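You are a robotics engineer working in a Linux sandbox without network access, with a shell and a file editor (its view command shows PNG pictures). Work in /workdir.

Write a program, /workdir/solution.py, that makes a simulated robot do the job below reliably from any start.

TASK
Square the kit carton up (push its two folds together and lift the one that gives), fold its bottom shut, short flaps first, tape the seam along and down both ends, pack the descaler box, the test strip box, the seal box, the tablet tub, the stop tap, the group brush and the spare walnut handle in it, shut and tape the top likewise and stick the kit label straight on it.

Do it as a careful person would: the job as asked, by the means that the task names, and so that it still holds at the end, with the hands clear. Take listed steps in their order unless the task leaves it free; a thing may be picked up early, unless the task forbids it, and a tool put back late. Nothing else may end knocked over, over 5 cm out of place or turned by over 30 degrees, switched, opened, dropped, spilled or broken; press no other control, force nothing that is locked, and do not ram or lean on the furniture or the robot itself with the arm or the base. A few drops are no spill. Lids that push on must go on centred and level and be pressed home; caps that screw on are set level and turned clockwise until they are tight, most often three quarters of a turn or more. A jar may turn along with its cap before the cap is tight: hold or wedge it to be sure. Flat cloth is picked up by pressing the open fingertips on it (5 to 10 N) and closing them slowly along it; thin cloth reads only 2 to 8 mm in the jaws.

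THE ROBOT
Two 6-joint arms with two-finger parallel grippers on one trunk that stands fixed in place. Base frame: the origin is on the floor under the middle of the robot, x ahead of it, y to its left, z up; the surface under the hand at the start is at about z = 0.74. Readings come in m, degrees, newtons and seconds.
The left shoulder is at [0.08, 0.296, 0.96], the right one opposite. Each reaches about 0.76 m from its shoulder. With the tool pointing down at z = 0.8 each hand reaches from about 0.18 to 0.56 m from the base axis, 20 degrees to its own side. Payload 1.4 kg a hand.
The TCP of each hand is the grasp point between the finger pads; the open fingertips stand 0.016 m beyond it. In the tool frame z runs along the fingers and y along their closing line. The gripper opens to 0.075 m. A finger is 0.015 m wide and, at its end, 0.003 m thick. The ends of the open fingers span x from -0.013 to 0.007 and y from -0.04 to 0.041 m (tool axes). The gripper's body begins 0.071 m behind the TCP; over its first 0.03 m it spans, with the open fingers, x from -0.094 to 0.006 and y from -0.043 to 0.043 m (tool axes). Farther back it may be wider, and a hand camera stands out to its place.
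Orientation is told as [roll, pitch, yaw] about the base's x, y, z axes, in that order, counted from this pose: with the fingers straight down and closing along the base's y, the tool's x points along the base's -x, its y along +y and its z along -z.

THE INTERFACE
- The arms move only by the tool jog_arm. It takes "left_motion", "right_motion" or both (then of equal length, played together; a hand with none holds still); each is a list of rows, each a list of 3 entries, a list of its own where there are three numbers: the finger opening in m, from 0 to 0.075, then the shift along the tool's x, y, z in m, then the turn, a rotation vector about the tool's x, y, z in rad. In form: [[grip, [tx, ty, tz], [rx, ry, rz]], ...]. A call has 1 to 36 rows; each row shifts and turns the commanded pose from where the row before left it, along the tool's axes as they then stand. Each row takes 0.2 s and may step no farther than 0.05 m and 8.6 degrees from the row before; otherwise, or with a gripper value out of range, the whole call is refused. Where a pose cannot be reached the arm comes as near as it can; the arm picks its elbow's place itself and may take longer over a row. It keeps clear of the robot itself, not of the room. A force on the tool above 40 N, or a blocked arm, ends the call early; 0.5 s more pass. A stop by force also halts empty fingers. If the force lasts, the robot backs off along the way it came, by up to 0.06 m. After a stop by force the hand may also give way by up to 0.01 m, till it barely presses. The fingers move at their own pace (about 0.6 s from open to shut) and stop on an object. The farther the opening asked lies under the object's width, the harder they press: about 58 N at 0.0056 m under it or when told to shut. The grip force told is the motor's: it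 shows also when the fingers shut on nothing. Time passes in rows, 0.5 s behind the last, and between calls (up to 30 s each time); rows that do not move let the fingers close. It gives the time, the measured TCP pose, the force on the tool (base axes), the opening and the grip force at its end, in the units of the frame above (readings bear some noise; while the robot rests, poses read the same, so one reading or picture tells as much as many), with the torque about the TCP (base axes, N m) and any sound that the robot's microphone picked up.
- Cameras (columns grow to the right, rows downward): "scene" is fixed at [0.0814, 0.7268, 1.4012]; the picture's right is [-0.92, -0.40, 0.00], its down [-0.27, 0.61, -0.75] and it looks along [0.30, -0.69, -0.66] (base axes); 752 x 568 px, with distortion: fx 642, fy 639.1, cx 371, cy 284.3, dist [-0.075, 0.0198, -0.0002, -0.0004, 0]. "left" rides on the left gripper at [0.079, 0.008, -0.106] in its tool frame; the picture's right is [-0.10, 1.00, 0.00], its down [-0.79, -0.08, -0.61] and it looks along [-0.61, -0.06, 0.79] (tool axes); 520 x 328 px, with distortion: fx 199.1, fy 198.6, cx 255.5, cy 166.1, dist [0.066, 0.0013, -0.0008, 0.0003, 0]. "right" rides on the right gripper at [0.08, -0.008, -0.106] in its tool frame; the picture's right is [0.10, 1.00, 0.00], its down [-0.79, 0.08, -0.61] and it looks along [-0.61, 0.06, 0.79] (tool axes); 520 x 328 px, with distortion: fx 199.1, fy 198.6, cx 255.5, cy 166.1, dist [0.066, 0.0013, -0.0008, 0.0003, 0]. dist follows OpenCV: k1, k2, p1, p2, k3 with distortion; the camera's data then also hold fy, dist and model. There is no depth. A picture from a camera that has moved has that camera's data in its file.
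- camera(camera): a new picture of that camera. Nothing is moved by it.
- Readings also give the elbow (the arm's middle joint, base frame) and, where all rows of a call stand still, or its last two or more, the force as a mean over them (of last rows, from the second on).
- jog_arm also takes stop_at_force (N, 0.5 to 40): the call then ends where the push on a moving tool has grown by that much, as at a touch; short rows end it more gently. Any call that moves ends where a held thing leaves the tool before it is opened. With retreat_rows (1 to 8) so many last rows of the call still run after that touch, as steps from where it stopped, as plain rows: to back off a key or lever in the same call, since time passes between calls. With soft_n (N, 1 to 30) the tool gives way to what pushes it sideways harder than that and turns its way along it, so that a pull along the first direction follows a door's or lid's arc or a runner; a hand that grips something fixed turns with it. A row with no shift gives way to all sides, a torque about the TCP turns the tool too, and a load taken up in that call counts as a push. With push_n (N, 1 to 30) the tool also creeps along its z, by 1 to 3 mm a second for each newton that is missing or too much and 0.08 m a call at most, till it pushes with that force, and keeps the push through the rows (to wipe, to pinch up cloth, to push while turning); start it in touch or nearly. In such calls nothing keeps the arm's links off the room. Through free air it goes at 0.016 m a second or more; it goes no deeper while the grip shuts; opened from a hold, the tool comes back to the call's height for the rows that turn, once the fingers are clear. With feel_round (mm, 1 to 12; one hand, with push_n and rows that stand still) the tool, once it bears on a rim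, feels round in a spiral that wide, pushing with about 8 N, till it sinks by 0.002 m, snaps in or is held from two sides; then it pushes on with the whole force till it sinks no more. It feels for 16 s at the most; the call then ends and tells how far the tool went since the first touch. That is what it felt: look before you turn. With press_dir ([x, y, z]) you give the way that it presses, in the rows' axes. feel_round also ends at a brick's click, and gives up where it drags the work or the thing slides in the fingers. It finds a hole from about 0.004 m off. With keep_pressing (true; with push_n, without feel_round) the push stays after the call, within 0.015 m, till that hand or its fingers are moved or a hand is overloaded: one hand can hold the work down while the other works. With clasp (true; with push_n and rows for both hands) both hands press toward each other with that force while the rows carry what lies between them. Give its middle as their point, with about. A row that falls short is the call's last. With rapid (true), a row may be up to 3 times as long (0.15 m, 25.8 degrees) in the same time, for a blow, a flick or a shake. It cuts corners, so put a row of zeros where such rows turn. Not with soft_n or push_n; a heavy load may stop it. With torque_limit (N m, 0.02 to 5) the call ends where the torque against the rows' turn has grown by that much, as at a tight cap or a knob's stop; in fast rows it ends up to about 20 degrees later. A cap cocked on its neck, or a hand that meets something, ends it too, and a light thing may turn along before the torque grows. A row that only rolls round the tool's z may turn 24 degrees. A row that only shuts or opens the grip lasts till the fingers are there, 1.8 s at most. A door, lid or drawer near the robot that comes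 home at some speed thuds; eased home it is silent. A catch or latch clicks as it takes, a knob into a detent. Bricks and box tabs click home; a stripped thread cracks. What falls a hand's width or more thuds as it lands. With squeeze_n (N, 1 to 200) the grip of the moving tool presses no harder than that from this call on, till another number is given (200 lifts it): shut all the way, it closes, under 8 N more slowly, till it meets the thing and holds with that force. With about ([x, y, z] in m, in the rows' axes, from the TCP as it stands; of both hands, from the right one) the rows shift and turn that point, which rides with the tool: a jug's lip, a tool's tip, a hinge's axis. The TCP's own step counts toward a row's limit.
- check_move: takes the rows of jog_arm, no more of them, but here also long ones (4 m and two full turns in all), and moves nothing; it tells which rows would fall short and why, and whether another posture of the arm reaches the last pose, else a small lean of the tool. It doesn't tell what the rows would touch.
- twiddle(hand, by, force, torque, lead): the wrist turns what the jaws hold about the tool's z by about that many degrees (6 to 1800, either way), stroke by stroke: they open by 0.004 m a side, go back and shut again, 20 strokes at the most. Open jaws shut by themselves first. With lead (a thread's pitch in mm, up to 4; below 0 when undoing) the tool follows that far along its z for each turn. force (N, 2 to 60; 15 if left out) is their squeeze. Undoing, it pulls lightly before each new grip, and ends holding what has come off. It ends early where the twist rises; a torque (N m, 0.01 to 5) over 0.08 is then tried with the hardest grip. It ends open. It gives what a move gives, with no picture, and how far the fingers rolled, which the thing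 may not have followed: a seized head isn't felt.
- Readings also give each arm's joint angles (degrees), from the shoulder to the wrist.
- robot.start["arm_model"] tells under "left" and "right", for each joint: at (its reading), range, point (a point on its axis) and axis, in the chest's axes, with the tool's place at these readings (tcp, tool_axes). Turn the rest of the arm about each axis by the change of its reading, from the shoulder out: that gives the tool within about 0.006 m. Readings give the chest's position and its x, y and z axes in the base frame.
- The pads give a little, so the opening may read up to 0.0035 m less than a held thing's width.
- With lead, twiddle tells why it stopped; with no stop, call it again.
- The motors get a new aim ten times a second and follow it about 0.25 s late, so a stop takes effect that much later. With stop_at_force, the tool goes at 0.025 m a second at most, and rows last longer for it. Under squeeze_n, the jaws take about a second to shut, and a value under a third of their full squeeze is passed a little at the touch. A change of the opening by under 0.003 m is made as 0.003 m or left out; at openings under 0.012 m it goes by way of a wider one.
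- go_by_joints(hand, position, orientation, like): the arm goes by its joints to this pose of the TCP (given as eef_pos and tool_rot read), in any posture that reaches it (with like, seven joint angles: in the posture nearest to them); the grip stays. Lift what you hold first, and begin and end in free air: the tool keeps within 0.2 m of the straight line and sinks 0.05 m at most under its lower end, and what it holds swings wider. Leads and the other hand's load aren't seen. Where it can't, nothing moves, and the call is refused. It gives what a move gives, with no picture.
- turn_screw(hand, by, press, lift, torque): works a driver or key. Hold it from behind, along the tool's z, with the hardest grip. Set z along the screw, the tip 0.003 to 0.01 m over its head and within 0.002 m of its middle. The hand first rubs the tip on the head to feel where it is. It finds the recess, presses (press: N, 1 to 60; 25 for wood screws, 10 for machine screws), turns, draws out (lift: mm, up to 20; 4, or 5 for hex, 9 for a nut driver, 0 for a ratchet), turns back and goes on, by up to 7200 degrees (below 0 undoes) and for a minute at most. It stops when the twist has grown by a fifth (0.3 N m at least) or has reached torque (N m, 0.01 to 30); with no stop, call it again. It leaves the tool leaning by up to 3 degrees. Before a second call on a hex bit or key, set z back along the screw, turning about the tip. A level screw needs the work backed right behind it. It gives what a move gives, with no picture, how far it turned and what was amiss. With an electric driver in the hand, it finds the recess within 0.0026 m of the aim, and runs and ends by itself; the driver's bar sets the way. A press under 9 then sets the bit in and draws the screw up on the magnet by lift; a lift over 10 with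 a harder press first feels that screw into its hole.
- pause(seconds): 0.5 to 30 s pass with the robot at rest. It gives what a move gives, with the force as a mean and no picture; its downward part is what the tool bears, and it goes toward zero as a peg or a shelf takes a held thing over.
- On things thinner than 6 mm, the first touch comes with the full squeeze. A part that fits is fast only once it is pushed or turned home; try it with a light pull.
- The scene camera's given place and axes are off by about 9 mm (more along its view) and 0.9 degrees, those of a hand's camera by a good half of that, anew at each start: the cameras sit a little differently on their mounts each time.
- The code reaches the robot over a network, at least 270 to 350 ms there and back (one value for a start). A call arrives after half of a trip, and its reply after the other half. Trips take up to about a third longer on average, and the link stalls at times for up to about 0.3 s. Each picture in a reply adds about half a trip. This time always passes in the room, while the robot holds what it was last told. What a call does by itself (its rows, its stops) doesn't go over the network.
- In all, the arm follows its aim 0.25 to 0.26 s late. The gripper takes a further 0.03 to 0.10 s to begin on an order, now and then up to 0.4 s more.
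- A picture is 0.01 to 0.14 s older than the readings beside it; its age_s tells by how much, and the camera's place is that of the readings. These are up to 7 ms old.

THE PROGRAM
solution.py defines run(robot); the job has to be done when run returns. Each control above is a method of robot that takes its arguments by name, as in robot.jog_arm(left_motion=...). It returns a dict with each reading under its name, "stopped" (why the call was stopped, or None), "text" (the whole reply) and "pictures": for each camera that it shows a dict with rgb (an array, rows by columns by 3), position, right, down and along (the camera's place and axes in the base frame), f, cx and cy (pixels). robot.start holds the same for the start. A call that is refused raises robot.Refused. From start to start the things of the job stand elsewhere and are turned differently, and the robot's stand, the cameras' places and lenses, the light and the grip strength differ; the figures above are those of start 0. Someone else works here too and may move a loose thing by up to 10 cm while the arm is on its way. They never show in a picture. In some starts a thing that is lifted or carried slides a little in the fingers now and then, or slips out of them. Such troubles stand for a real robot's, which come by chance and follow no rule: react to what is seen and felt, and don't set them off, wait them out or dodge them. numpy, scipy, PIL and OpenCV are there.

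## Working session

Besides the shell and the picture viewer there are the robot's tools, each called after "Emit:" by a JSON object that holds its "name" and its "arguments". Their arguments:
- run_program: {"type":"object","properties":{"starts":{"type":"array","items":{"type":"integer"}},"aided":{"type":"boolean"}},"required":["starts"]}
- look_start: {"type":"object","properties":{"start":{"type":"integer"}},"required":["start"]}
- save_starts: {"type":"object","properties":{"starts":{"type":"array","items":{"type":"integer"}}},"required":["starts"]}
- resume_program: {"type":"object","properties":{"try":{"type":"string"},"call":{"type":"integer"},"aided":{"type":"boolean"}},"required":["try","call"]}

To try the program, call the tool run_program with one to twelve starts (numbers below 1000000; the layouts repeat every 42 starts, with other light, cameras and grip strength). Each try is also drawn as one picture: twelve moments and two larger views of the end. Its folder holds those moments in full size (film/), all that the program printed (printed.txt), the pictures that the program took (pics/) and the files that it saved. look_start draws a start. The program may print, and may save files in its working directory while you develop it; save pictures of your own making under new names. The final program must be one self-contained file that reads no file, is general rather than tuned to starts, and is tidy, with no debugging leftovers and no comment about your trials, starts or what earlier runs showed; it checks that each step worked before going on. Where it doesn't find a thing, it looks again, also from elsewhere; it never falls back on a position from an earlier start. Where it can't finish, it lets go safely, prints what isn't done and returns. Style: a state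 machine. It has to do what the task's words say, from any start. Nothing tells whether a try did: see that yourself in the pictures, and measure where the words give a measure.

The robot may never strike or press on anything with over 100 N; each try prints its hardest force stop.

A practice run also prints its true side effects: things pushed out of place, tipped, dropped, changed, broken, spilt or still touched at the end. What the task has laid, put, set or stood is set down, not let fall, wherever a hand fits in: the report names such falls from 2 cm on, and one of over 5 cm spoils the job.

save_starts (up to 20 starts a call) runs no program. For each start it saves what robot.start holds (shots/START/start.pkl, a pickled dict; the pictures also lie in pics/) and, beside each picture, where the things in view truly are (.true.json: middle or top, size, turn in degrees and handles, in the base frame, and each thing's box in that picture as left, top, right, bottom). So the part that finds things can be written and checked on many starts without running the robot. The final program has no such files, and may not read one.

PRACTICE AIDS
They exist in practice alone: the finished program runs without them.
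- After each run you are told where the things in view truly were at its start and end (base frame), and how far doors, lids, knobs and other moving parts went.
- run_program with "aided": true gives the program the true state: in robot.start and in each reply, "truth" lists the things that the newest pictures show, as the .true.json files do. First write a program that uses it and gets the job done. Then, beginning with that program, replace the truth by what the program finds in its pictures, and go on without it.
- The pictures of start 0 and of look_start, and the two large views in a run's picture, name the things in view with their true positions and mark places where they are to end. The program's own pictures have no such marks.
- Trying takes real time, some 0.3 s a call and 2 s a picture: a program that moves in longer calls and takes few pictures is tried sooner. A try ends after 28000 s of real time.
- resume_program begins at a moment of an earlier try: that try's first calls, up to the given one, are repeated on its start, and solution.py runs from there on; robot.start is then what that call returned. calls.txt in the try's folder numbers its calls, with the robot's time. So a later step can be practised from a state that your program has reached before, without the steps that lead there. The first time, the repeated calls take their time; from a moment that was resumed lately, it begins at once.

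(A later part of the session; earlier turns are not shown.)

```bash
cd /workdir && cat src/plan.py src/camera.py
```

```text
# ---------------------------------------------------------------- ways through free air

FINGER_BALLS = np.array([[-0.003, 0.002, 0.009, 0.008], [-0.008, 0.005, -0.008, 0.013], [-0.018, 0.007, -0.03, 0.02],
                         [-0.02, 0.004, -0.055, 0.024], [-0.055, 0.004, -0.058, 0.024]])
HAND_BALLS = np.array([[-0.044 + x, y, -0.087, 0.03] for x in (-0.027, 0.027) for y in (-0.02, 0.02)]
                      + [[-0.044, 0, -0.125, 0.038], [0.085, 0, -0.112, 0.024], [0.045, 0, -0.122, 0.014],
                         [0.012, 0, -0.132, 0.016]])
LINK_RADII = vec(0.045, 0.045, 0.045, 0.055, 0.055, 0.05, 0.045, 0.045, 0.042, 0.042)
NO_BALLS = np.zeros((0, 4))
JOINT_LEVERS = np.radians(vec(0.4, 0.4, 0.35, 0.25, 0.2, 0.12))


def hand_balls(gap, held=NO_BALLS):
    """The hand and what it holds as balls (x, y, z, radius) in the tool's axes."""
    finger = FINGER_BALLS + [0, gap / 2, 0, 0]
    return np.vstack([finger, finger * [1, -1, 1, 1], HAND_BALLS, held])


def arm_balls(arm, q, tool):
    """Middles (one set for each row of joint angles) and radii of the balls that cover an arm."""
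    p, R, points, axes = arm.chain(np.atleast_2d(q))
    shoulder, elbow, knuckle, wrist = points[:, 1:5].transpose(1, 0, 2)
    links = [shoulder + k * (elbow - shoulder) for k in (0.3, 0.53, 0.77, 1)]
    links += [elbow + k * (knuckle - elbow) for k in (0.25, 0.5, 0.75, 1)]
    links += [wrist, wrist + 0.05 * arm.side * axes[:, 4]]
    middles = np.concatenate([np.stack(links, 1), p[:, None] + tool[:, :3] @ R.transpose(0, 2, 1)], 1)
    return middles, np.r_[LINK_RADII, tool[:, 3]]


def block(middle, yaw, size):
    """An upright obstacle that stands on the table, as its foot's middle, its axes and half its extent."""
    return on_table(middle), turn(Z, yaw), vec(size[0] / 2, size[1] / 2, size[2])


STAND = [(vec(0, 0, 0.872), np.eye(3), vec(0.16, 0.45, 0.018)), (vec(0, 0, 0.7), np.eye(3), vec(0.11, 0.4, 0.16)),
         (vec(0, 0, 1.0), np.eye(3), vec(0.035, 0.035, 0.6))]


def distance_to(points, obstacle):
    middle, axes, half = obstacle
    d = np.abs((points - middle) @ axes) - half
    return norm(np.maximum(d, 0)) + np.minimum(d.max(-1), 0)


def clearance(middles, radii, blocks, balls=None, low=False, sunk=0.0):
    """For each set of balls, the least distance to the table, the blocks and the other arm's balls.
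    With `low`, the fingers' ends may touch the table, which counts as `sunk` lower."""
    least = middles[..., 2] - TABLE + sunk + 0.04 * low * (radii < 0.015)
    for obstacle in blocks:
        least = np.minimum(least, distance_to(middles, obstacle))
    if balls is not None:
        others, sizes = balls
        squares = ((middles ** 2).sum(-1)[..., None] + (others ** 2).sum(-1)[..., None, :]
                   - 2 * middles @ others.swapaxes(-1, -2))
        least = np.minimum(least, (np.sqrt(np.maximum(squares, 0)) - sizes).min(-1))
    return (least - radii).min(-1)


def joint_distance(qa, qb):
    return norm((qb - qa) * JOINT_LEVERS)


def find_way(qa, qb, room, margin=0.025):
    """Corners of a way in joint space on which room(q) keeps the margin (less near ends that do not have it)."""
    ends = room(np.array([qa, qb]))

    def shortfall(corners):
        q = np.vstack([np.linspace(a, b, int(joint_distance(a, b) / 0.015) + 2) for a, b in zip(corners, corners[1:])])
        asked = np.minimum(margin, np.minimum(ends[0] - 0.003 + 0.1 * joint_distance(q, qa),
                                              ends[1] - 0.003 + 0.1 * joint_distance(q, qb)))
        return np.maximum(asked - room(q), 0).sum()

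    def cost(via):
        corners = [qa, *via, qb]
        return 200 * shortfall(corners) + sum(joint_distance(a, b) for a, b in zip(corners, corners[1:]))

    if shortfall([qa, qb]) == 0:
        return [qa, qb]
    chance = np.random.default_rng(0)
    allowed = lambda q: np.clip(q, LOW + 4, HIGH - 4)
    best = None
    for count, spread in ((1, 20), (2, 20), (2, 35), (3, 30), (3, 45), (4, 45)):
        straight = np.linspace(qa, qb, count + 2)[1:-1]
        via = min((allowed(straight + chance.normal(0, spread, 6) + chance.normal(0, spread / 2, (count, 6)))
                   for _ in range(50)), key=cost)
        least = cost(via)
        for size in np.geomspace(15, 3, 130):
            other = allowed(via + chance.normal(0, size, via.shape) * (chance.random(via.shape) < 0.4))
            price = cost(other)
            if price < least:
                least, via = price, other
        if best is None or least < best[0]:
            best = least, [qa, *via, qb]
        if shortfall(best[1]) < 0.003:
            break
    return best[1] if shortfall(best[1]) < 0.04 else None


# ---------------------------------------------------------------- cameras and their calibration

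HAND_CAMERA = vec(0.08, 0, -0.106)
FINGER_HULL = ((0.017, (-0.013, 0.008), (-0.001, 0.005)), (-0.03, (-0.04, 0.012), (-0.001, 0.02)),
               (-0.075, (-0.09, 0.012), (-0.012, 0.028)))


class Picture:
    """A picture with the lens's distortion taken out. Its camera's place and axes are those told
    until a calibration sets them."""

    def __init__(self, shot, hand=None):
        self.focus, self.centre = vec(shot["f"], shot.get("fy", shot["f"])), vec(shot["cx"], shot["cy"])
        K = np.array([[self.focus[0], 0, self.centre[0]], [0, self.focus[1], self.centre[1]], [0, 0, 1]])
        rgb = np.asarray(shot["rgb"], np.uint8)
        maps = cv2.initUndistortRectifyMap(K, vec(*shot.get("dist", [0] * 5)), None, K, rgb.shape[1::-1], cv2.CV_32FC1)
        self.rgb = cv2.remap(rgb, *maps, cv2.INTER_CUBIC, borderMode=cv2.BORDER_REPLICATE)
        self.hidden = 1 - cv2.remap(np.ones(rgb.shape[:2], np.uint8), *maps, cv2.INTER_NEAREST)
        self.place = vec(*shot["position"])
        self.axes = Rot.from_matrix(np.column_stack([shot["right"], shot["down"], shot["along"]])).as_matrix()
        self.name, self.mount = "scene", (self.place, self.axes)
        self.labels = None
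        if hand is not None:
            p, R = hand.reading.p, hand.reading.R
            self.name, self.q = hand.name, hand.q - GIVE * hand.torque
            self.mount = R.T @ (self.place - p), R.T @ self.axes
            self.hidden[int(0.72 * len(rgb)):] = 1
            for side in (-1, 1):
                finger = [[x, side * (hand.gap / 2 + y), z] for z, xs, ys in FINGER_HULL for x in xs for y in ys]
                outline = cv2.convexHull(self.project(p + np.array(finger) @ R.T)[0].astype(np.int32))
                cv2.fillConvexPoly(self.hidden, outline, 1)
                cv2.polylines(self.hidden, [outline], True, 1, 14)

    def project(self, points):
        """Pixels and depths of points."""
        local = (points - self.place) @ self.axes
        return local[..., :2] / np.maximum(local[..., 2:], 0.01) * self.focus + self.centre, local[..., 2]

    def hide(self, middles, radii):
        """Marks what these balls may cover."""
        pixels, depths = self.project(middles)
        for pixel, depth, radius, distance in zip(pixels, depths, radii, norm(middles - self.place)):
            if depth > 0.3 * distance:
                size = 1.25 * radius * self.focus[0] * distance / depth ** 2
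                cv2.circle(self.hidden, pixel.astype(int).tolist(), int(size) + 2, 1, -1)

    def sample(self, image, points):
        """An image of this picture's size at a grid of points; 0 outside of it."""
        pixels, depths = self.project(points)
        pixels[depths < 0.03] = -9
        return cv2.remap(image, pixels.astype(np.float32), None, cv2.INTER_LINEAR)

    def features(self):
        """Rays to the picture's features, in the camera's axes, and their looks."""
        grey = cv2.cvtColor(self.rgb, cv2.COLOR_RGB2GRAY)
        points, looks = cv2.SIFT_create(1200, contrastThreshold=0.015).detectAndCompute(grey, 1 - self.hidden)
        if len(points) < 2:
            return np.zeros((2, 3)), np.zeros((2, 128), np.float32)
        flat = (np.array([point.pt for point in points]) - 0.25 - self.centre) / self.focus
        return unit(np.c_[flat, np.ones(len(flat))]), np.sqrt(looks / looks.sum(1)[:, None])


def match_features(pictures):
    """For the features that two pictures share: both pictures' numbers and both rays."""
    features = [picture.features() for picture in pictures]
    found = []
    for a, (rays_a, looks_a) in enumerate(features):
        for b, (rays_b, looks_b) in enumerate(features[:a]):
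            if norm(pictures[a].place - pictures[b].place) < 0.03:
                continue
            likeness = looks_a @ looks_b.T
            i, j = np.arange(len(likeness)), likeness.argmax(1)
            best, mutual = likeness[i, j], likeness.argmax(0)[j] == i
            likeness[i, j] = -1
            good = mutual & (1 - best < 0.64 * (1 - likeness.max(1))) & (norm(rays_a - rays_b[j]) > 0.015)
            if good.sum() >= 6:
                found.append((np.full(good.sum(), a), np.full(good.sum(), b), rays_a[good], rays_b[j[good]]))
    if not found:
        raise Trouble("the pictures have nothing in common")
    return [np.concatenate(part) for part in zip(*found)]


def epipolar_system(places, axes, matches, scale):
    """Normal equations for shifting and turning each camera so that matched rays meet, and by what they miss."""
    A, B, rays_a, rays_b = matches
    a, b = np.einsum("nij,nj->ni", axes[A], rays_a), np.einsum("nij,nj->ni", axes[B], rays_b)
    length = norm(places[B] - places[A], keepdims=True)
    t = (places[B] - places[A]) / length
    ab, ta, tb = np.cross(a, b), np.cross(t, a), np.cross(t, b)
    size = np.sqrt((ta ** 2 + tb ** 2).sum(1, keepdims=True) + 0.01)
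    miss = (t * ab).sum(1, keepdims=True)
    by_shift = (ab - t * miss) / length
    slopes = np.hstack([-by_shift, np.cross(tb, a), by_shift, np.cross(b, ta)]) / size
    miss = (miss / size)[:, 0]
    weight = 0.3 / (1 + (miss / scale) ** 2) / scale
    columns = np.hstack([A[:, None] * 6 + np.arange(6), B[:, None] * 6 + np.arange(6)])
    J = sparse.csr_matrix(((slopes * weight[:, None]).ravel(), columns.ravel(), np.arange(len(miss) + 1) * 12),
                          shape=(len(miss), 6 * len(places)))
    return (J.T @ J).toarray(), J.T @ (weight * miss), miss


class Calibration:
    """How far cameras and arms are from where they are read, in mm and degrees: each camera's shift and turn
    on its mount, then for each arm its joints' offsets and the TCP's error in a middle posture."""
    SPREAD = np.r_[4, 4, 9, [0.6] * 3, ([3, 3, 6] + [0.4] * 3 + [0.3] * 3 + [3] * 3 + [1.5] * 3) * 2]
    PLACE = {"scene": 0, "left": 6, "right": 21}

    POSTURE = vec(0, 20, 85, 75, 90, 0)

    def __init__(self):
        self.errors = np.zeros(len(self.SPREAD))

    def arm(self, name, errors=None):
        own = (self.errors if errors is None else errors)[self.PLACE[name] + 6:][:9]
        q = self.POSTURE
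        return TrueArm(name, own[:6], own[6:] / 1000 + Arm(name).forward(q).p - TrueArm(name, own[:6]).forward(q).p)

    def cameras(self, pictures, errors):
        places, axes = (np.array(part) for part in zip(*(picture.mount for picture in pictures)))
        for name, k in self.PLACE.items():
            own = [i for i, picture in enumerate(pictures) if picture.name == name]
            places[own] += axes[own] @ errors[k:k + 3] / 1000
            axes[own] = axes[own] @ Rot.from_rotvec(errors[k + 3:k + 6], degrees=True).as_matrix()
            if own and name != "scene":
                p, R = self.arm(name, errors).chain(np.array([pictures[i].q for i in own]))[:2]
                places[own], axes[own] = p + np.einsum("nij,nj->ni", R, places[own]), R @ axes[own]
        return places, axes

    def apply(self, pictures):
        for picture, place, axes in zip(pictures, *self.cameras(pictures, self.errors)):
            picture.place, picture.axes = place, axes

    def fit(self, pictures):
        """Finds the errors from what the pictures share; returns how many matches agree with them."""
        matches = match_features(pictures)
        for scale in np.geomspace(0.08, 0.003, 24):
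            places, axes = self.cameras(pictures, self.errors)
            H, g, miss = epipolar_system(places, axes, matches, scale)
            moved = (self.cameras(pictures, self.errors + step) for step in np.eye(len(self.errors)) * 0.01)
            J = np.array([np.c_[p - places, rotvec(R @ axes.transpose(0, 2, 1))].ravel() / 0.01 for p, R in moved])
            self.errors -= np.linalg.solve(J @ H @ J.T + np.diag(self.SPREAD ** -2), J @ g + self.errors / self.SPREAD ** 2)
        self.apply(pictures)
        return (np.abs(miss) < 0.005).sum()


def view_of(target, distance, azimuth, elevation, roll=0.0, dip=14.0):
    """The pose in which a hand's camera looks this way at the target, with the fingers pointing `dip` under it."""
    way = cos(elevation) * heading(azimuth) - sin(elevation) * Z
    R = turn(way, roll) @ tool_axes(way, -sin(elevation) * heading(azimuth) - cos(elevation) * Z) @ turn(Y, dip)
    return Pose(target - distance * way - R @ HAND_CAMERA, R)


def in_view(pose, points):
    """The share of these points that a hand's camera shows from this pose."""
    down, right, depth = (((points - pose.p) @ pose.R - HAND_CAMERA) @ turn(Y, -37.6)).T * [[-1], [1], [1]]
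    return np.mean((-0.7 * depth < down) & (down < 0.1 * depth) & (np.abs(right) < 1.1 * depth))
```

```bash
cd /workdir && cat src/things.py
```

```text
# ---------------------------------------------------------------- finding things in pictures

# Tones of the materials as log red/green, log blue/green and log green, less those of the table.
TONES = {"table": [(0, 0, 0), (-0.02, -0.01, -0.6), (0.1, 0.03, 0.1)],
         "green": [(-0.3, -0.26, -0.3), (-0.5, -0.36, -0.9), (-0.15, -0.17, -0.2)],
         "blue": [(-0.1, 0.62, -0.5), (-0.12, 0.48, -0.9)],
         "yellow": [(0.5, -0.95, 0), (0.5, -0.85, -0.7)],
         "orange": [(0.95, -0.53, -0.4), (0.97, -0.55, -1.1)],
         "cardboard": [(0.56, -0.22, -0.3), (0.54, -0.25, -1.1)],
         "brass": [(0.48, -0.52, -0.5), (0.25, -0.55, -0.7)],
         "tape": [(0.73, -0.5, -0.45)],
         "red": [(1.3, 0.02, -0.8)],
         "walnut": [(0.88, -0.16, -1.0)],
         "black": [(0.3, 0.1, -1.2), (0.25, 0.05, -2.0)],
         "white": [(0.35, 0.12, 0.35), (0.34, 0.05, 0.05)],
         "grey": [(0.33, 0.05, -0.45)]}
MATERIALS = list(TONES) + ["hidden"]
TONE_WEIGHTS = np.float32([1, 1, 0.3])


def tones(picture):
    logs = np.log(cv2.GaussianBlur(picture.rgb.astype(np.float32), (0, 0), 0.7) + 8)
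    return np.dstack([logs[..., 0] - logs[..., 1], logs[..., 2] - logs[..., 1], logs[..., 1]])


def grid(xs, ys, height=0.0):
    return np.stack(np.broadcast_arrays(xs[:, None], ys[None], TABLE + height), -1)


def table_tone(pictures):
    """The table's tone in the pictures of one camera."""
    points = grid(np.arange(0.3, 0.62, 0.01), np.arange(-0.5, 0.5, 0.01))
    seen = np.vstack([picture.sample(tones(picture), points)[picture.sample(1 - picture.hidden, points) > 0]
                      for picture in pictures])
    green = seen[(seen[:, 0] - 0.5 * seen[:, 1] < -0.05) & (seen[:, 1] < 0.1) & (seen[:, 2] > 3.8)]
    return np.median(green, 0) if len(green) > 50 else vec(-0.34, -0.15, 5.05)


def classify(picture, table):
    """Gives each pixel the number of its material."""
    own = (tones(picture) - np.float32(table)) * TONE_WEIGHTS
    known = np.float32(sum(TONES.values(), [])) * TONE_WEIGHTS
    numbers = np.repeat(np.arange(len(TONES)), [len(some) for some in TONES.values()])
    picture.labels = np.uint8(numbers[(own @ known.T - (known ** 2).sum(1) / 2).argmax(-1)])
    picture.labels[picture.hidden > 0] = MATERIALS.index("hidden")


def showing(picture, *materials):
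    return np.isin(picture.labels, [MATERIALS.index(name) for name in materials])


def evidence(picture, materials, others=-0.3):
    """How much each pixel speaks for a thing of these materials. Print on it and its blurred rim count as its own."""
    own = cv2.morphologyEx(np.uint8(showing(picture, *materials)), cv2.MORPH_CLOSE, np.ones((5, 5), np.uint8))
    rim = (cv2.dilate(own, np.ones((3, 3), np.uint8)) > 0) & (others > -0.5)
    worth = np.select([picture.hidden > 0, own > 0, showing(picture, "table"), rim], [0, 1, -1, 1], others)
    return cv2.GaussianBlur(np.float32(worth), (0, 0), 1.0)


def slab(x0, x1, half, z0, z1):
    return np.array([[x, y, z] for x in (x0, x1) for y in (-half, half) for z in (z0, z1)])


def disc(x, y, radius, z0, z1):
    return np.array([vec(x, y, z) + radius * heading(a) for a in range(0, 360, 20) for z in (z0, z1)])


class Window:
    """The part of a picture round some convex parts, enlarged, with what each pixel is worth."""

    def __init__(self, picture, parts, worth):
        self.picture = picture
        pixels, depths = picture.project(np.vstack(parts))
        margin = 0.03 * picture.focus[0] / max(depths.min(), 0.05)
        self.corner = np.maximum(pixels.min(0) - margin, 0)
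        extent = np.maximum(np.minimum(pixels.max(0) + margin, picture.rgb.shape[1::-1]) - self.corner, 1)
        self.zoom = np.clip(300 / extent.max(), 1, 4)
        cut = lambda image: cv2.warpAffine(image, self.zoom * np.c_[np.eye(2), -self.corner], (extent * self.zoom).astype(int))
        self.shown = cut(np.float32(picture.hidden == 0)) * (depths.min() > 0.03)
        self.seen = float(np.vdot(self.cover(parts), self.shown))
        whole = cv2.contourArea(cv2.convexHull(np.float32(pixels))) * self.zoom ** 2
        self.share = min(1.0, self.seen / max(min(whole, sum(map(cv2.contourArea, self.outlines(parts))) / 256), 1))
        self.worth = cut(worth(picture)) if self.seen > 100 else None

    def outlines(self, parts):
        return [cv2.convexHull(np.clip((self.picture.project(part)[0] - self.corner) * self.zoom * 16, -1e5, 1e5).astype(np.int32))
                for part in parts]

    def cover(self, parts):
        mask = np.zeros(self.shown.shape, np.float32)
        for outline in self.outlines(parts):
            cv2.fillConvexPoly(mask, outline, 1, cv2.LINE_8, 4)
        return mask


def fit_outline(parts_of, values, steps, pictures, materials, others=-0.3):
    """Changes the values, in ever smaller steps, till the outline of parts_of(values) lies on the materials.
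    Returns them with the agreement (1 at best) and with how many whole views of it there are."""
    values, steps = vec(*values), vec(*steps)
    windows = [Window(picture, parts_of(values), lambda picture: evidence(picture, materials, others)) for picture in pictures]
    windows = sorted((window for window in windows if window.worth is not None),
                     key=lambda window: -window.seen * window.share / window.zoom ** 2)[:6]
    if not windows:
        return values, 0.0, 0.0

    def score(values):
        parts = parts_of(values)
        return sum(float(np.vdot(window.cover(parts), window.worth)) / window.zoom ** 2 for window in windows)

    best = score(values)
    for size in (1, 0.5, 0.25, 0.12):
        for _ in range(8):
            before = best
            for step in np.diag(steps * size)[steps > 0]:
                for sign in (1, -1):
                    other = score(values + sign * step)
                    if other > best:
                        best, values = other, values + sign * step
                        break
            if best == before:
                break
    seen = [float(np.vdot(window.cover(parts_of(values)), window.shown)) for window in windows]
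    return (values, best / sum(max(now, window.seen) / window.zoom ** 2 for now, window in zip(seen, windows)),
            sum(window.share for window in windows))


@dataclass(eq=False)
class Thing:
    """A rigid thing, known by the outline of its convex parts in their materials. Its axes stand on the table.
    It is gripped across its y, at `hold` (x and the fingertips' height), where it is `width` wide."""
    name: str
    materials: list
    parts: list
    size: tuple
    others: float = -0.3
    yaws: range = range(0, 360, 15)
    offset: np.ndarray = 0.0
    leaning: float = 0.0
    hold: tuple = (0.0, 0.005)
    width: float = 0.0
    squeeze: float = 10.0
    weight: float = 0.4
    balls: np.ndarray = None
    at: np.ndarray = None
    yaw: float = 0.0
    misses: int = 0

    def placed(self, values):
        return [on_table(values) + part @ turn(Z, values[2]).T for part in self.parts]

    def block(self):
        middle, axes, half = block(self.at + turn(Z, self.yaw) @ (self.offset + np.zeros(3)), self.yaw, self.size)
        return middle, axes @ turn(X, -self.leaning), half

    def guesses(self, pictures, near, within, allowed):
        """The likeliest places and turns: where the parts' tops show their materials, with something else round them."""
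        cell = 0.004 if self.size[0] < 0.2 else 0.008
        half = int(np.abs(np.vstack(self.parts)[:, :2]).max() * 1.42 / cell) + 5
        xs, ys = (np.arange(-within - half * cell, within + half * cell, cell) + middle for middle in near[:2])
        images = [evidence(picture, self.materials, -1.0) for picture in pictures]
        maps = []
        for part in self.parts:
            points = grid(xs, ys, np.median(part[:, 2]) if self.size[2] < 0.1 else 0.0)
            views = np.array([picture.sample(image, points) * (unit(picture.place - points)[..., 2] > 0.5)
                              for picture, image in zip(pictures, images)])
            maps.append(np.float32(views.sum(0) / (np.abs(views).sum(0) + 0.3)))
        found, barred = [], ~allowed(grid(xs[half:-half], ys[half:-half]))
        for yaw in self.yaws:
            feet = np.zeros((len(self.parts), 2 * half + 1, 2 * half + 1), np.uint8)
            for foot, part in zip(feet, self.parts):
                outline = ((part @ turn(Z, yaw).T)[:, 1::-1] / cell + half) * 16
                cv2.fillConvexPoly(foot, cv2.convexHull(outline.astype(np.int32)), 1, cv2.LINE_8, 4)
            ring = cv2.dilate(feet.max(0), np.ones((9, 9), np.uint8)) - cv2.dilate(feet.max(0), np.ones((3, 3), np.uint8))
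            match = sum(cv2.matchTemplate(seen, np.float32(foot / feet.sum() - ring / ring.sum() / len(maps)), cv2.TM_CCORR)
                        for seen, foot in zip(maps, feet))
            match[barred] = -9
            i, j = np.unravel_index(match.argmax(), match.shape)
            found.append((match[i, j], xs[i + half], ys[j + half], yaw))
        found.sort(reverse=True)
        return [found[0][1:]] + [guess[1:] for guess in found if abs(wrap(guess[3] - found[0][3])) > 60][:1]

    def fit(self, pictures, guess):
        steps = (0.004, 0.004, min(6.0, 0.5 / self.size[0]) * (len(self.yaws) > 1))
        return fit_outline(self.placed, guess, steps, pictures, self.materials, self.others)

    def find(self, pictures, near, within, allowed):
        """Looks for the thing round a place; tells whether it was seen."""
        fits = [self.fit(pictures, guess) for guess in self.guesses(pictures, near, within, allowed)]
        values, self.agreement, views = max(fits, key=lambda fit: fit[1] * min(fit[2], 1))
        if self.agreement < 0.33 or views < 0.6 or not allowed(on_table(values)):
            return False
        self.at, self.yaw = on_table(values), wrap(values[2])
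        return True

    def confirm(self, picture):
        """Whether a close picture shows the thing about where it is known to be; if so, the place is made exact."""
        values, self.agreement, views = self.fit([picture], vec(*self.at[:2], self.yaw))
        if self.agreement < 0.45 or views < 0.2 or norm(on_table(values) - self.at) > 0.012 or abs(values[2] - self.yaw) > 12:
            return False
        self.at, self.yaw = on_table(values), values[2]
        return True


def box_thing(name, material, length, width, height):
    return Thing(name, [material], [slab(-length / 2, length / 2, width / 2, 0, height)], (length, width, height),
                 others=-0.1, yaws=range(0, 180, 15), hold=(0.0, height - 0.018), width=width, squeeze=8.0)


def kit_items():
    return [box_thing("descaler box", "green", 0.095, 0.048, 0.034),
            box_thing("test strip box", "orange", 0.075, 0.034, 0.022),
            box_thing("seal box", "yellow", 0.06, 0.05, 0.026),
            Thing("tablet tub", ["blue"], [disc(0, 0, 0.026, 0.03, 0.039)], (0.052, 0.052, 0.039),
                  others=-0.6, yaws=range(1), hold=(0.0, 0.018), width=0.052),
            Thing("stop tap", ["brass", "red"], [slab(-0.026, 0.026, 0.0105, 0, 0.021), slab(-0.019, 0.019, 0.005, 0.03, 0.036)],
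                  (0.052, 0.024, 0.036), others=0.0, yaws=range(0, 180, 15), width=0.022, squeeze=20.0, weight=1.0),
            Thing("group brush", ["black"], [slab(-0.0635, 0.04, 0.006, 0.001, 0.012), slab(0.04, 0.0635, 0.009, 0, 0.026)],
                  (0.127, 0.022, 0.03), others=0.6, hold=(0.01, 0.003), width=0.013, squeeze=20.0),
            Thing("spare walnut handle", ["walnut"], [slab(-0.0575, 0.01, 0.013, 0.002, 0.026), slab(0.01, 0.042, 0.009, 0.005, 0.023),
                                                      slab(0.042, 0.0575, 0.004, 0.01, 0.018)],
                  (0.115, 0.032, 0.028), others=0.6, hold=(-0.008, 0.005), width=0.03, squeeze=20.0)]


def tools():
    facing = range(-135, -44, 9)
    leaflet = np.vstack([slab(-0.21, 0.21, 0.096, 0, 0), slab(-0.21, 0.21, 0, 0.265, 0.265) + 0.07 * Y])
    gun_balls = np.array([[x, 0, 0.029, 0.018] for x in (-0.05, -0.02, 0.01, 0.04)]
                         + [[x, y, 0.029, 0.032] for x, y in ((0.075, 0.005), (0.19, -0.018), (0.228, -0.024))]
                         + [[0.135 + 0.03 * cos(a), 0.027 + 0.03 * sin(a), 0.029, 0.032] for a in range(0, 360, 60)])
    return [Thing("tape gun", ["blue"], [slab(-0.06, 0.06, 0.011, 0.014, 0.044), disc(0.135, 0.027, 0.037, 0.05, 0.055)],
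                  (0.307, 0.125, 0.058), others=-0.6, offset=vec(0.094, 0.018, 0),
                  hold=(0.025, 0.008), width=0.022, squeeze=200.0, weight=4.0, balls=gun_balls),
            Thing("label", ["white"], [slab(-0.038, 0.038, 0.057, 0.075, 0.075)], (0.12, 0.148, 0.075),
                  others=-0.8, yaws=facing, offset=0.012 * Y),
            Thing("leaflet", ["white", "grey"], [leaflet], (0.42, 0.17, 0.36), others=0.0, yaws=facing, leaning=25.0)]


def table_edges(pictures):
    """The table's near right and far left corner."""
    xs, ys = np.arange(0.05, 0.9, 0.005), np.arange(-0.5, 0.9, 0.005)
    seen = sum(picture.sample(np.float32(showing(picture, "table")), grid(xs, ys)) for picture in pictures) > 1.5
    near, left = xs[np.argmax(seen.sum(1) > 30)], ys[::-1][np.argmax(seen.sum(0)[::-1] > 25)]
    return vec(near, left - 1.29), vec(near + 0.68, left)


# ---------------------------------------------------------------- the carton

LENGTH, WIDTH, FLAP, BOARD = 0.24, 0.17, 0.086, 0.004
LONG_HINGE, SHORT_HINGE = 0.051, 0.047      # from the walls' middle


@dataclass(frozen=True, eq=False)
class Carton:
    """The carton's pose and shape. Its long walls run along `yaw`, to the right, and meet the short ones at
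    `skew` degrees. Lying, `at` is under the lowest wall's middle; standing, under the tube's middle.
    `folds` tells how far the near, right, far and left flap are folded at the end that is up, or lying, that
    faces the robot. `shut` tells whether the other end is closed."""
    at: np.ndarray
    yaw: float
    skew: float = 2.0
    standing: bool = False
    folds: tuple = (0.0, 0.0, 0.0, 0.0)
    shut: bool = False

    @property
    def along(self):
        return heading(self.yaw)

    @property
    def across(self):
        return heading(self.yaw + 90)

    @property
    def middle(self):
        if self.standing:
            return self.at + (LONG_HINGE + (BOARD / 2 if self.shut else FLAP)) * Z
        return self.at + BOARD * Z + WIDTH / 2 * (cos(self.skew) * self.along + sin(self.skew) * Z)

    @property
    def top(self):
        return self.middle + (LONG_HINGE + BOARD / 2) * Z

    @property
    def values(self):
        return vec(*self.at[:2], self.yaw, self.skew)

    def changed(self, values):
        return replace(self, at=on_table(values), yaw=values[2], skew=float(np.clip(values[3], 1, 135)))

    def moved(self, x, y, yaw):
        return replace(self, at=on_table((x, y)), yaw=yaw)

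    def towards(self, other, share):
        return self.changed(self.values + share * (other.values - self.values))

    def panels(self):
        """Walls and flaps, each as its middle, its axes and half its extent."""
        u, middle = self.along, self.middle
        axis, normal = (Z, self.across) if self.standing else (-self.across, Z)
        e = cos(self.skew) * u + sin(self.skew) * normal
        panels = []
        for way, length, offset, hinge, fold in zip((u, e, -u, -e), (LENGTH, WIDTH) * 2,
                                                    (-WIDTH * e, LENGTH * u, WIDTH * e, -LENGTH * u),
                                                    (LONG_HINGE, SHORT_HINGE) * 2, self.folds):
            inward = np.cross(axis, way)
            wall = middle + offset / 2 - BOARD / 2 * inward
            panels.append((wall, np.column_stack([way, axis, inward]), vec(length / 2, hinge, BOARD / 2)))
            for end, angle in ((axis, fold), (-axis, 90.0 * self.shut)):
                flap = cos(angle) * end + sin(angle) * inward
                panels.append((wall + hinge * end + FLAP / 2 * flap, np.column_stack([way, flap, np.cross(way, flap)]),
                               vec(length / 2 - 0.002, FLAP / 2, BOARD / 2)))
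        return panels

    def parts(self):
        return [middle + CORNERS * half @ axes.T for middle, axes, half in self.panels()]

    def block(self):
        local = (np.vstack(self.parts()) - self.at) @ turn(Z, self.yaw)
        low, high = local.min(0), local.max(0)
        return block(self.at + turn(Z, self.yaw) @ (low + high) / 2, self.yaw, (*(high - low)[:2], high[2]))

    def fitted(self, pictures, free_skew=False):
        """The carton like this one that suits the pictures best, and how well."""
        values, agreement, views = fit_outline(lambda values: self.changed(values).parts(), self.values,
                                               (0.008, 0.008, 3.0, 6.0 * free_skew), pictures, ["cardboard", "tape"], others=-0.6)
        return self.changed(values), agreement * min(views, 1.0)


def flat_carton(pictures, allowed):
    """Searches the table for the flat carton."""
    sheet = Thing("carton", ["cardboard"], [slab(-0.12, 0.29, 0.135, 0, 0.01)], (0.41, 0.27, 0.01), yaws=range(-135, -44, 6))
    x, y, yaw = sheet.guesses(pictures, vec(0.4, 0), 0.25, allowed)[0]
    return Carton(on_table((x, y)), yaw).fitted(pictures)
```

```bash
cd /workdir && cat src/survey.py src/carry.py
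```

```text
# ---------------------------------------------------------------- looking

def parked(hand):
    return Pose(vec(0.27, 0.42 * hand.arm.side, 0.99), DOWN)


class Watcher(Rig):
    """The robot with what it has seen of the table."""

    def __init__(self, robot):
        super().__init__(robot)
        self.calibration = Calibration()
        self.table_tones, self.edges, self.carton = {}, None, None
        self.items = kit_items()
        self.gun, self.label, self.leaflet = tools()

    def standing_about(self, without=()):
        return [thing for thing in (self.gun, self.label, self.leaflet, *self.items)
                if thing.at is not None and thing not in without]

    def obstacles(self, without=()):
        if self.carton is None:
            return [block(vec(0.6, 0), 0, (0.9, 1.6, 0.1)), block(vec(0.82, 0), 0, (0.4, 1.0, 0.32))]
        return [thing.block() for thing in self.standing_about(without)] + [self.carton.block()] * ("carton" not in without)

    def on_the_table(self, points, inside=0.0):
        return ((points[..., :2] > self.edges[0] + inside) & (points[..., :2] < self.edges[1] - inside)).all(-1)

    def picture(self, hand=None):
        name = hand.name if hand else "scene"
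        picture = Picture(self.take({**self.reply, "heard": None, **self.robot.camera(camera=name)})["pictures"][name], hand)
        self.calibration.apply([picture])
        for other in self.hands.values():
            if other is not hand:
                middles, radii = other.balls()
                picture.hide(middles[0], radii)
        if name in self.table_tones:
            classify(picture, self.table_tones[name])
        return picture

    def park(self, *hands):
        for hand in hands:
            self.swing(hand, parked(hand))

    def tour(self, hand, poses):
        """Pictures from these poses, taken in a short order."""
        pictures, poses = [], list(poses)
        while poses:
            pose = poses.pop(int(np.argmin([joint_distance(hand.q, hand.arm.solve(pose)) for pose in poses])))
            self.swing(hand, pose)
            self.pause(0.5)
            pictures.append(self.picture(hand))
        return pictures

    def overview(self, hand):
        """Poses from which a hand's camera shows its half of the table."""
        s = hand.arm.side
        return [view_of(on_table((x, s * y)), 0.36, s * azimuth, elevation) for x, y, azimuth, elevation in
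                ((0.28, 0.0, -40, 72), (0.48, 0.0, -30, 65), (0.6, 0.22, -10, 60), (0.3, 0.3, 0, 76), (0.45, 0.45, 20, 68))]

    def calibrate(self):
        """Looks at the room from many postures and learns from it where cameras and hands truly are."""
        self.park(self.left, self.right)
        pictures = [self.picture()]
        chance = np.random.default_rng(int(self.reply["time_s"] // 60) + 1)
        for hand in self.hands.values():
            poses = self.overview(hand)
            while len(poses) < 16:
                target = chance.uniform((0.45, -0.25, TABLE), (0.85, 0.25, 0.95))
                way = target - chance.uniform((0.15, -0.15, 0.92), (0.55, 0.5, 1.25)) * [1, hand.arm.side, 1]
                pose = view_of(target, norm(way), bearing(way), np.degrees(np.arcsin(-way[2] / norm(way))), chance.uniform(-100, 100))
                if hand.arm.reach(pose) > 8 and self.room(hand, hand.arm.inverse(pose))[0] > 0.04:
                    poses.append(pose)
            pictures += self.tour(hand, poses)
            self.park(hand)
        if self.calibration.fit(pictures) < 1000:
            raise Trouble("the cameras could not be calibrated")
        for hand in self.hands.values():
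            hand.arm = self.calibration.arm(hand.name)
            hand.aim = hand.arm.forward(hand.wanted)
        for name in Calibration.PLACE:
            self.table_tones[name] = table_tone([picture for picture in pictures if picture.name == name])
        for picture in pictures:
            classify(picture, self.table_tones[picture.name])
        self.edges = table_edges(pictures)
        return pictures

    def spot(self, thing, pictures, near=vec(0.5, 0), within=0.6):
        """Whether the pictures show a thing round this place. If so, it is known to be there."""
        big = [other.block() for other in self.standing_about([thing]) if other not in self.items]

        def allowed(points):
            return np.all([self.on_the_table(points, -0.02)] + [distance_to(points, obstacle) > 0 for obstacle in big], 0)
        return thing.find(pictures, near, within, allowed)

    def seek(self, *things, pictures=()):
        """Finds things wherever they are, if need be in new pictures from all round."""
        missing = [thing for thing in things if not (pictures and self.spot(thing, pictures))]
        pictures = []
        for hand in self.hands.values():
            if missing and not len(hand.held):
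                poses = [pose + (self.clear_height() - min(pose.tip[2], self.clear_height())) * Z for pose in self.overview(hand)]
                pictures += self.tour(hand, [pose for pose in poses if self.ease({hand: [pose]}) > 0.005])
                self.park(hand)
                missing = [thing for thing in missing if not (pictures and self.spot(thing, pictures))]
        if missing:
            raise Trouble("not found: " + ", ".join(thing.name for thing in missing))

    def clear_height(self):
        return TABLE + 0.05 + (self.carton.block()[2][2] if self.carton else 0.1)

    def take_view(self, hand, points, farthest=0.4, aside=0.12):
        """Takes a hand, so far to its own side of them, to where its camera shows these points."""
        s, middle = hand.arm.side, (points.min(0) + points.max(0)) / 2
        poses = {choice: view_of(middle + s * choice[0] * Y, farthest - choice[1], -s * choice[2], choice[3], dip=choice[4])
                 for choice in product((0.0, 0.12), (0, 0.05, 0.1), range(-45, 91, 15), (38, 50, 62, 74), (14, 24))}
        choices = [choice for choice, pose in poses.items() if s * (pose.p - middle)[1] > aside]
        choice, _ = self.easiest(choices, lambda choice: {hand: [poses[choice]]}, gap=OPEN, cost=lambda choice:
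                                 0.05 * (1 - in_view(poses[choice], points)) + choice[1] / 20 + abs(choice[3] - 62) / 4000)
        self.swing(hand, poses[choice].opened(OPEN))

    def look_for(self, hand, thing):
        """Looks for a thing round the place where it was, and then everywhere."""
        self.take_view(hand, thing.block()[0] + CORNERS * vec(0.1, 0.1, 0), 0.34, aside=-1.0)
        self.pause(0.5)
        if not self.spot(thing, [self.picture(hand), self.picture()], thing.at, 0.13):
            self.seek(thing)

    def see_carton(self, *expected, **free):
        """Looks at the carton from both sides and takes it to be the expected one that fits best."""
        expected = expected or (self.carton,)
        self.carton = expected[0]
        pictures, hands = [], [hand for hand in self.hands.values() if not hand.holds]
        for farthest in (0.4, 0.5):
            for hand in hands:
                self.take_view(hand, np.vstack(self.carton.parts()), farthest)
            self.pause(0.5)
            pictures += [self.picture(hand) for hand in (*hands, None)]
            carton, agreement = max((guess.fitted(pictures, **free) for guess in expected), key=lambda fit: fit[1])
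            for _ in range(3):
                before = carton
                carton, agreement = carton.fitted(pictures, **free)
                if norm(carton.at - before.at) < 0.005:
                    break
            if agreement > 0.8:
                self.carton = carton
                return pictures
        raise Trouble("the carton does not look as it should")


# ---------------------------------------------------------------- carrying things

def hovering(pose, share=1.0):
    return pose.ahead(-0.04 * share) + 0.035 * share * Z


@dataclass(frozen=True, eq=False)
class Grasp:
    """The tool's pose in a thing's axes, the opening to come with, and how far the shutting jaws turn the thing."""
    pose: Pose
    gap: float
    twist: float = 0.0

    def at(self, at, yaw):
        return Pose(at + turn(Z, yaw) @ self.pose.p, turn(Z, yaw) @ self.pose.R)


def grasp_of(thing, spin, lean=0.0, tilt=0.0, twist=0.0, slide=0.0):
    """Unspun, the camera is toward the thing's x. A lean points the fingers toward the camera's side, a tilt sideways."""
    R = turn(Z, spin) @ turn(Y, -lean) @ turn(X, tilt) @ tool_axes(-Z, X)
    gap = min((thing.width + 0.02 * abs(sin(twist))) / cos(twist) + 0.022, OPEN)
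    lowest = 0.003 + max(0.007 * sin(-lean), 0.013 * sin(lean)) + gap / 2 * abs(sin(tilt))
    return Grasp(Pose(vec(thing.hold[0] + slide, 0, max(thing.hold[1], lowest) - FINGERTIP * R[2, 2]), R), gap, twist)


def spins(thing):
    return range(0, 360, 30 if len(thing.yaws) == 1 else 180)


def outline(thing, at, yaw):
    """Points all over the patch of table that a thing covers."""
    xs, ys = (np.linspace(-size / 2, size / 2, int(size / 0.015) + 2) for size in thing.size[:2])
    return at + (grid(xs, ys, -TABLE).reshape(-1, 3) + thing.offset) @ turn(Z, yaw).T


def balls_of(thing, grasp):
    """Balls that cover a held thing, in the tool's axes."""
    balls = thing.balls
    if balls is None:
        radius = max(thing.size[2] / 2, 0.016)
        xs, ys = (np.linspace(-1, 1, int(size / 0.04) + 1) * max(size / 2 - 0.6 * radius, 0) * (size > 0.04) for size in thing.size[:2])
        balls = np.array([[x, y, thing.size[2] / 2, radius] for x in xs for y in ys])
    return np.c_[(balls[:, :3] - grasp.pose.p) @ grasp.pose.R, balls[:, 3]]


class Carrier(Watcher):
    """The robot as it picks things up and sets them down."""

    def grasp_ease(self, hand, thing, grasp, at, yaw):
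        pose = grasp.at(at, yaw)
        return self.ease({hand: [pose, hovering(pose)]}, [thing], grasp.gap, floor=0.0, touch=0.008)

    def grasps(self, hand, thing, at, yaw, tilts=(0,), most=8):
        """Ways in which a hand can take a thing at this place, the plainest first."""
        twist = np.interp(thing.width, (0.013, 0.03, 0.05), (45, 33, 12)) * (len(thing.yaws) > 1)
        ways = product(spins(thing), (0, -15, 15, -28, 28, -36, 36, -43, 42, -50), tilts, sorted({0, -twist, twist}))
        rated = []
        for way in sorted(ways, key=lambda way: abs(way[1]) + 2 * abs(way[2]) + 30 * (way[3] != 0)):
            grasp = grasp_of(thing, *way)
            rated.append((min(self.grasp_ease(hand, thing, grasp, at, yaw + grasp.twist), 0.008), grasp))
            if sum(ease == 0.008 for ease, _ in rated) == most:
                break
        return [grasp for ease, grasp in sorted(rated, key=lambda pair: -pair[0])[:most] if ease > 0]

    def free_places(self, thing, xs, ys, yaws, keep_out):
        """Places on the table where a thing would lie clear of all others."""
        others = [other.block() for other in self.standing_about([thing])]
        for yaw in yaws:
            middles = grid(xs, ys).reshape(-1, 3)
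            points = middles[:, None] + outline(thing, np.zeros(3), yaw)
            gap = np.min([distance_to(points, obstacle) - 0.022 for obstacle in others]
                         + [distance_to(points, obstacle) for obstacle in keep_out + STAND], (0, 2))
            yield from ((at, yaw) for at in middles[(gap > 0) & self.on_the_table(points, 0.012).all(-1)])

    def take_up(self, hand, thing, grasp):
        """Picks a thing up; returns False if it turns out to lie elsewhere or the grip fails."""
        at, yaw = thing.at, thing.yaw
        above = lambda share=1.0: hovering(grasp.at(thing.at, thing.yaw + grasp.twist), share).opened(grasp.gap)
        self.make_way(hand)
        self.swing(hand, above())
        self.pause(0.5)
        if not thing.confirm(self.picture(hand)):
            self.look_for(hand, thing)
            thing.yaw = yaw + wrap(thing.yaw - yaw, thing.yaws.stop) * (len(thing.yaws) > 1)
            if norm(thing.at - at) > 0.012 or abs(thing.yaw - yaw) > 12:
                return False
            self.swing(hand, above())
        pose = above(0.0).opened(None)
        self.move(hand, above(0.6))
        self.settle(hand)
        self.move(hand, pose, step=0.012)
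        gripped = lambda: abs(hand.gap - thing.width) < 0.008
        if norm(hand.pose.p - pose.p) < 0.008:
            self.set_grip(hand, 0.0, squeeze_n=thing.squeeze)
        if gripped():
            hand.load = thing.weight, (vec(*(thing.offset + np.zeros(3))[:2], thing.size[2] / 2) - grasp.pose.p) @ grasp.pose.R
            self.move(hand, pose, pose + 0.012 * Z, step=0.004)
        if not gripped():
            self.move(hand, pose, step=0.006)
            self.let_go(hand, grasp.gap)
            self.move(hand, hovering(pose))
            thing.misses += 1
            self.look_for(hand, thing)
            return False
        hand.holds, hand.held, thing.at = (thing, grasp), balls_of(thing, grasp), None
        self.move(hand, hovering(pose, 0.6), step=0.012, carrying=True)
        return True

    def let_go(self, hand, gap):
        hand.holds, hand.held, hand.load = None, NO_BALLS, (0.0, np.zeros(3))
        self.play({hand: [hand.aim.slack(), hand.aim.slack().opened(gap)]})

    def set_down(self, hand, at, yaw):
        thing, grasp = hand.holds
        pose = grasp.at(at, yaw)
        self.swing(hand, hovering(pose, 0.6), carrying=True)
        self.settle(hand, within=0.003, carrying=True)
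        self.move(hand, pose + 0.01 * Z, step=0.012, carrying=True)
        self.move(hand, pose, step=0.004)
        self.let_go(hand, min(thing.width + 0.016, OPEN))
        thing.at, thing.yaw = at, yaw
        self.move(hand, hovering(pose), step=0.02)

    def carry(self, hand, thing, places, ways, suits=lambda at, yaw: True):
        """Takes a thing, by one of the grasps that ways() gives, to the first of these places that the hand
        gets it to and that suits. Returns False if there is none."""
        for _ in range(5):
            grasps = ways()
            grasps = grasps[thing.misses % max(len(grasps), 1):]
            needs = [min(0.008, self.grasp_ease(hand, thing, grasp, thing.at, thing.yaw + grasp.twist) - 0.001) for grasp in grasps]
            plans = ((grasp, at, yaw) for at, yaw in places for grasp, need in zip(grasps, needs)
                     if self.grasp_ease(hand, thing, grasp, at, yaw) > need)
            plan = next((plan for plan in plans if suits(*plan[1:])), None)
            if plan is None:
                return False
            if self.take_up(hand, thing, plan[0]):
                self.set_down(hand, *plan[1:])
                thing.misses = 0
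                return True
        raise Trouble(f"the {thing.name} could not be picked up")

    def at_hand(self, thing, at, yaw):
        """Whether the left hand can take a thing from this place without leaning much."""
        return any(self.grasp_ease(self.left, thing, grasp_of(thing, spin, lean), at, yaw) > 0.012
                   for lean in (0, -15, 15, -28) for spin in spins(thing))

    def put_aside(self, keep_out):
        """Takes the items to places on the left, outside of these zones. The right hand passes on what lies far off."""
        xs, ys, yaws = np.arange(0.2, 0.68, 0.015), np.arange(-0.1, 0.58, 0.015), range(-180, 180, 30)
        shoulder = self.left.arm.base
        for _ in range(3 * len(self.items)):
            amiss = [thing for thing in self.standing_about() if thing in self.items and
                     (min(distance_to(outline(thing, thing.at, thing.yaw), zone).min() for zone in keep_out) < -0.006
                      or not (norm((thing.at - shoulder)[:2]) < 0.5 or self.at_hand(thing, thing.at, thing.yaw)))]
            if not amiss:
                return
            for tilts, thing, hand in product(((0,), (-10, 10), (-18, 18, -28, 28)), sorted(amiss, key=lambda thing: -thing.at[1]),
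                                              self.hands.values()):
                ways = lambda: self.grasps(hand, thing, thing.at, thing.yaw, tilts)
                if not ways():
                    continue
                places = list(self.free_places(thing, xs, ys, yaws, keep_out if hand is self.left else [self.carton.block()]))
                if hand is self.left:
                    places.sort(key=lambda place: max(norm((place[0] - shoulder)[:2]), 0.42) - 0.5 * place[0][1] + 0.3 * place[0][0])
                else:
                    places = sorted((place for place in places if place[0][1] > thing.at[1] + 0.04),
                                    key=lambda place: norm(place[0] - vec(0.4, 0.1, TABLE)))[:600]
                if self.carry(hand, thing, places, ways, lambda at, yaw: self.at_hand(thing, at, yaw)):
                    break
            else:
                raise Trouble("no way to clear away the " + amiss[0].name)
        raise Trouble("the table could not be cleared")

    def make_way(self, hand):
        """Parks the other arm, unless it is on its own side."""
        other = self.other(hand)
        if other.aim.p[1] * other.arm.side < 0.25:
            self.park(other)
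```

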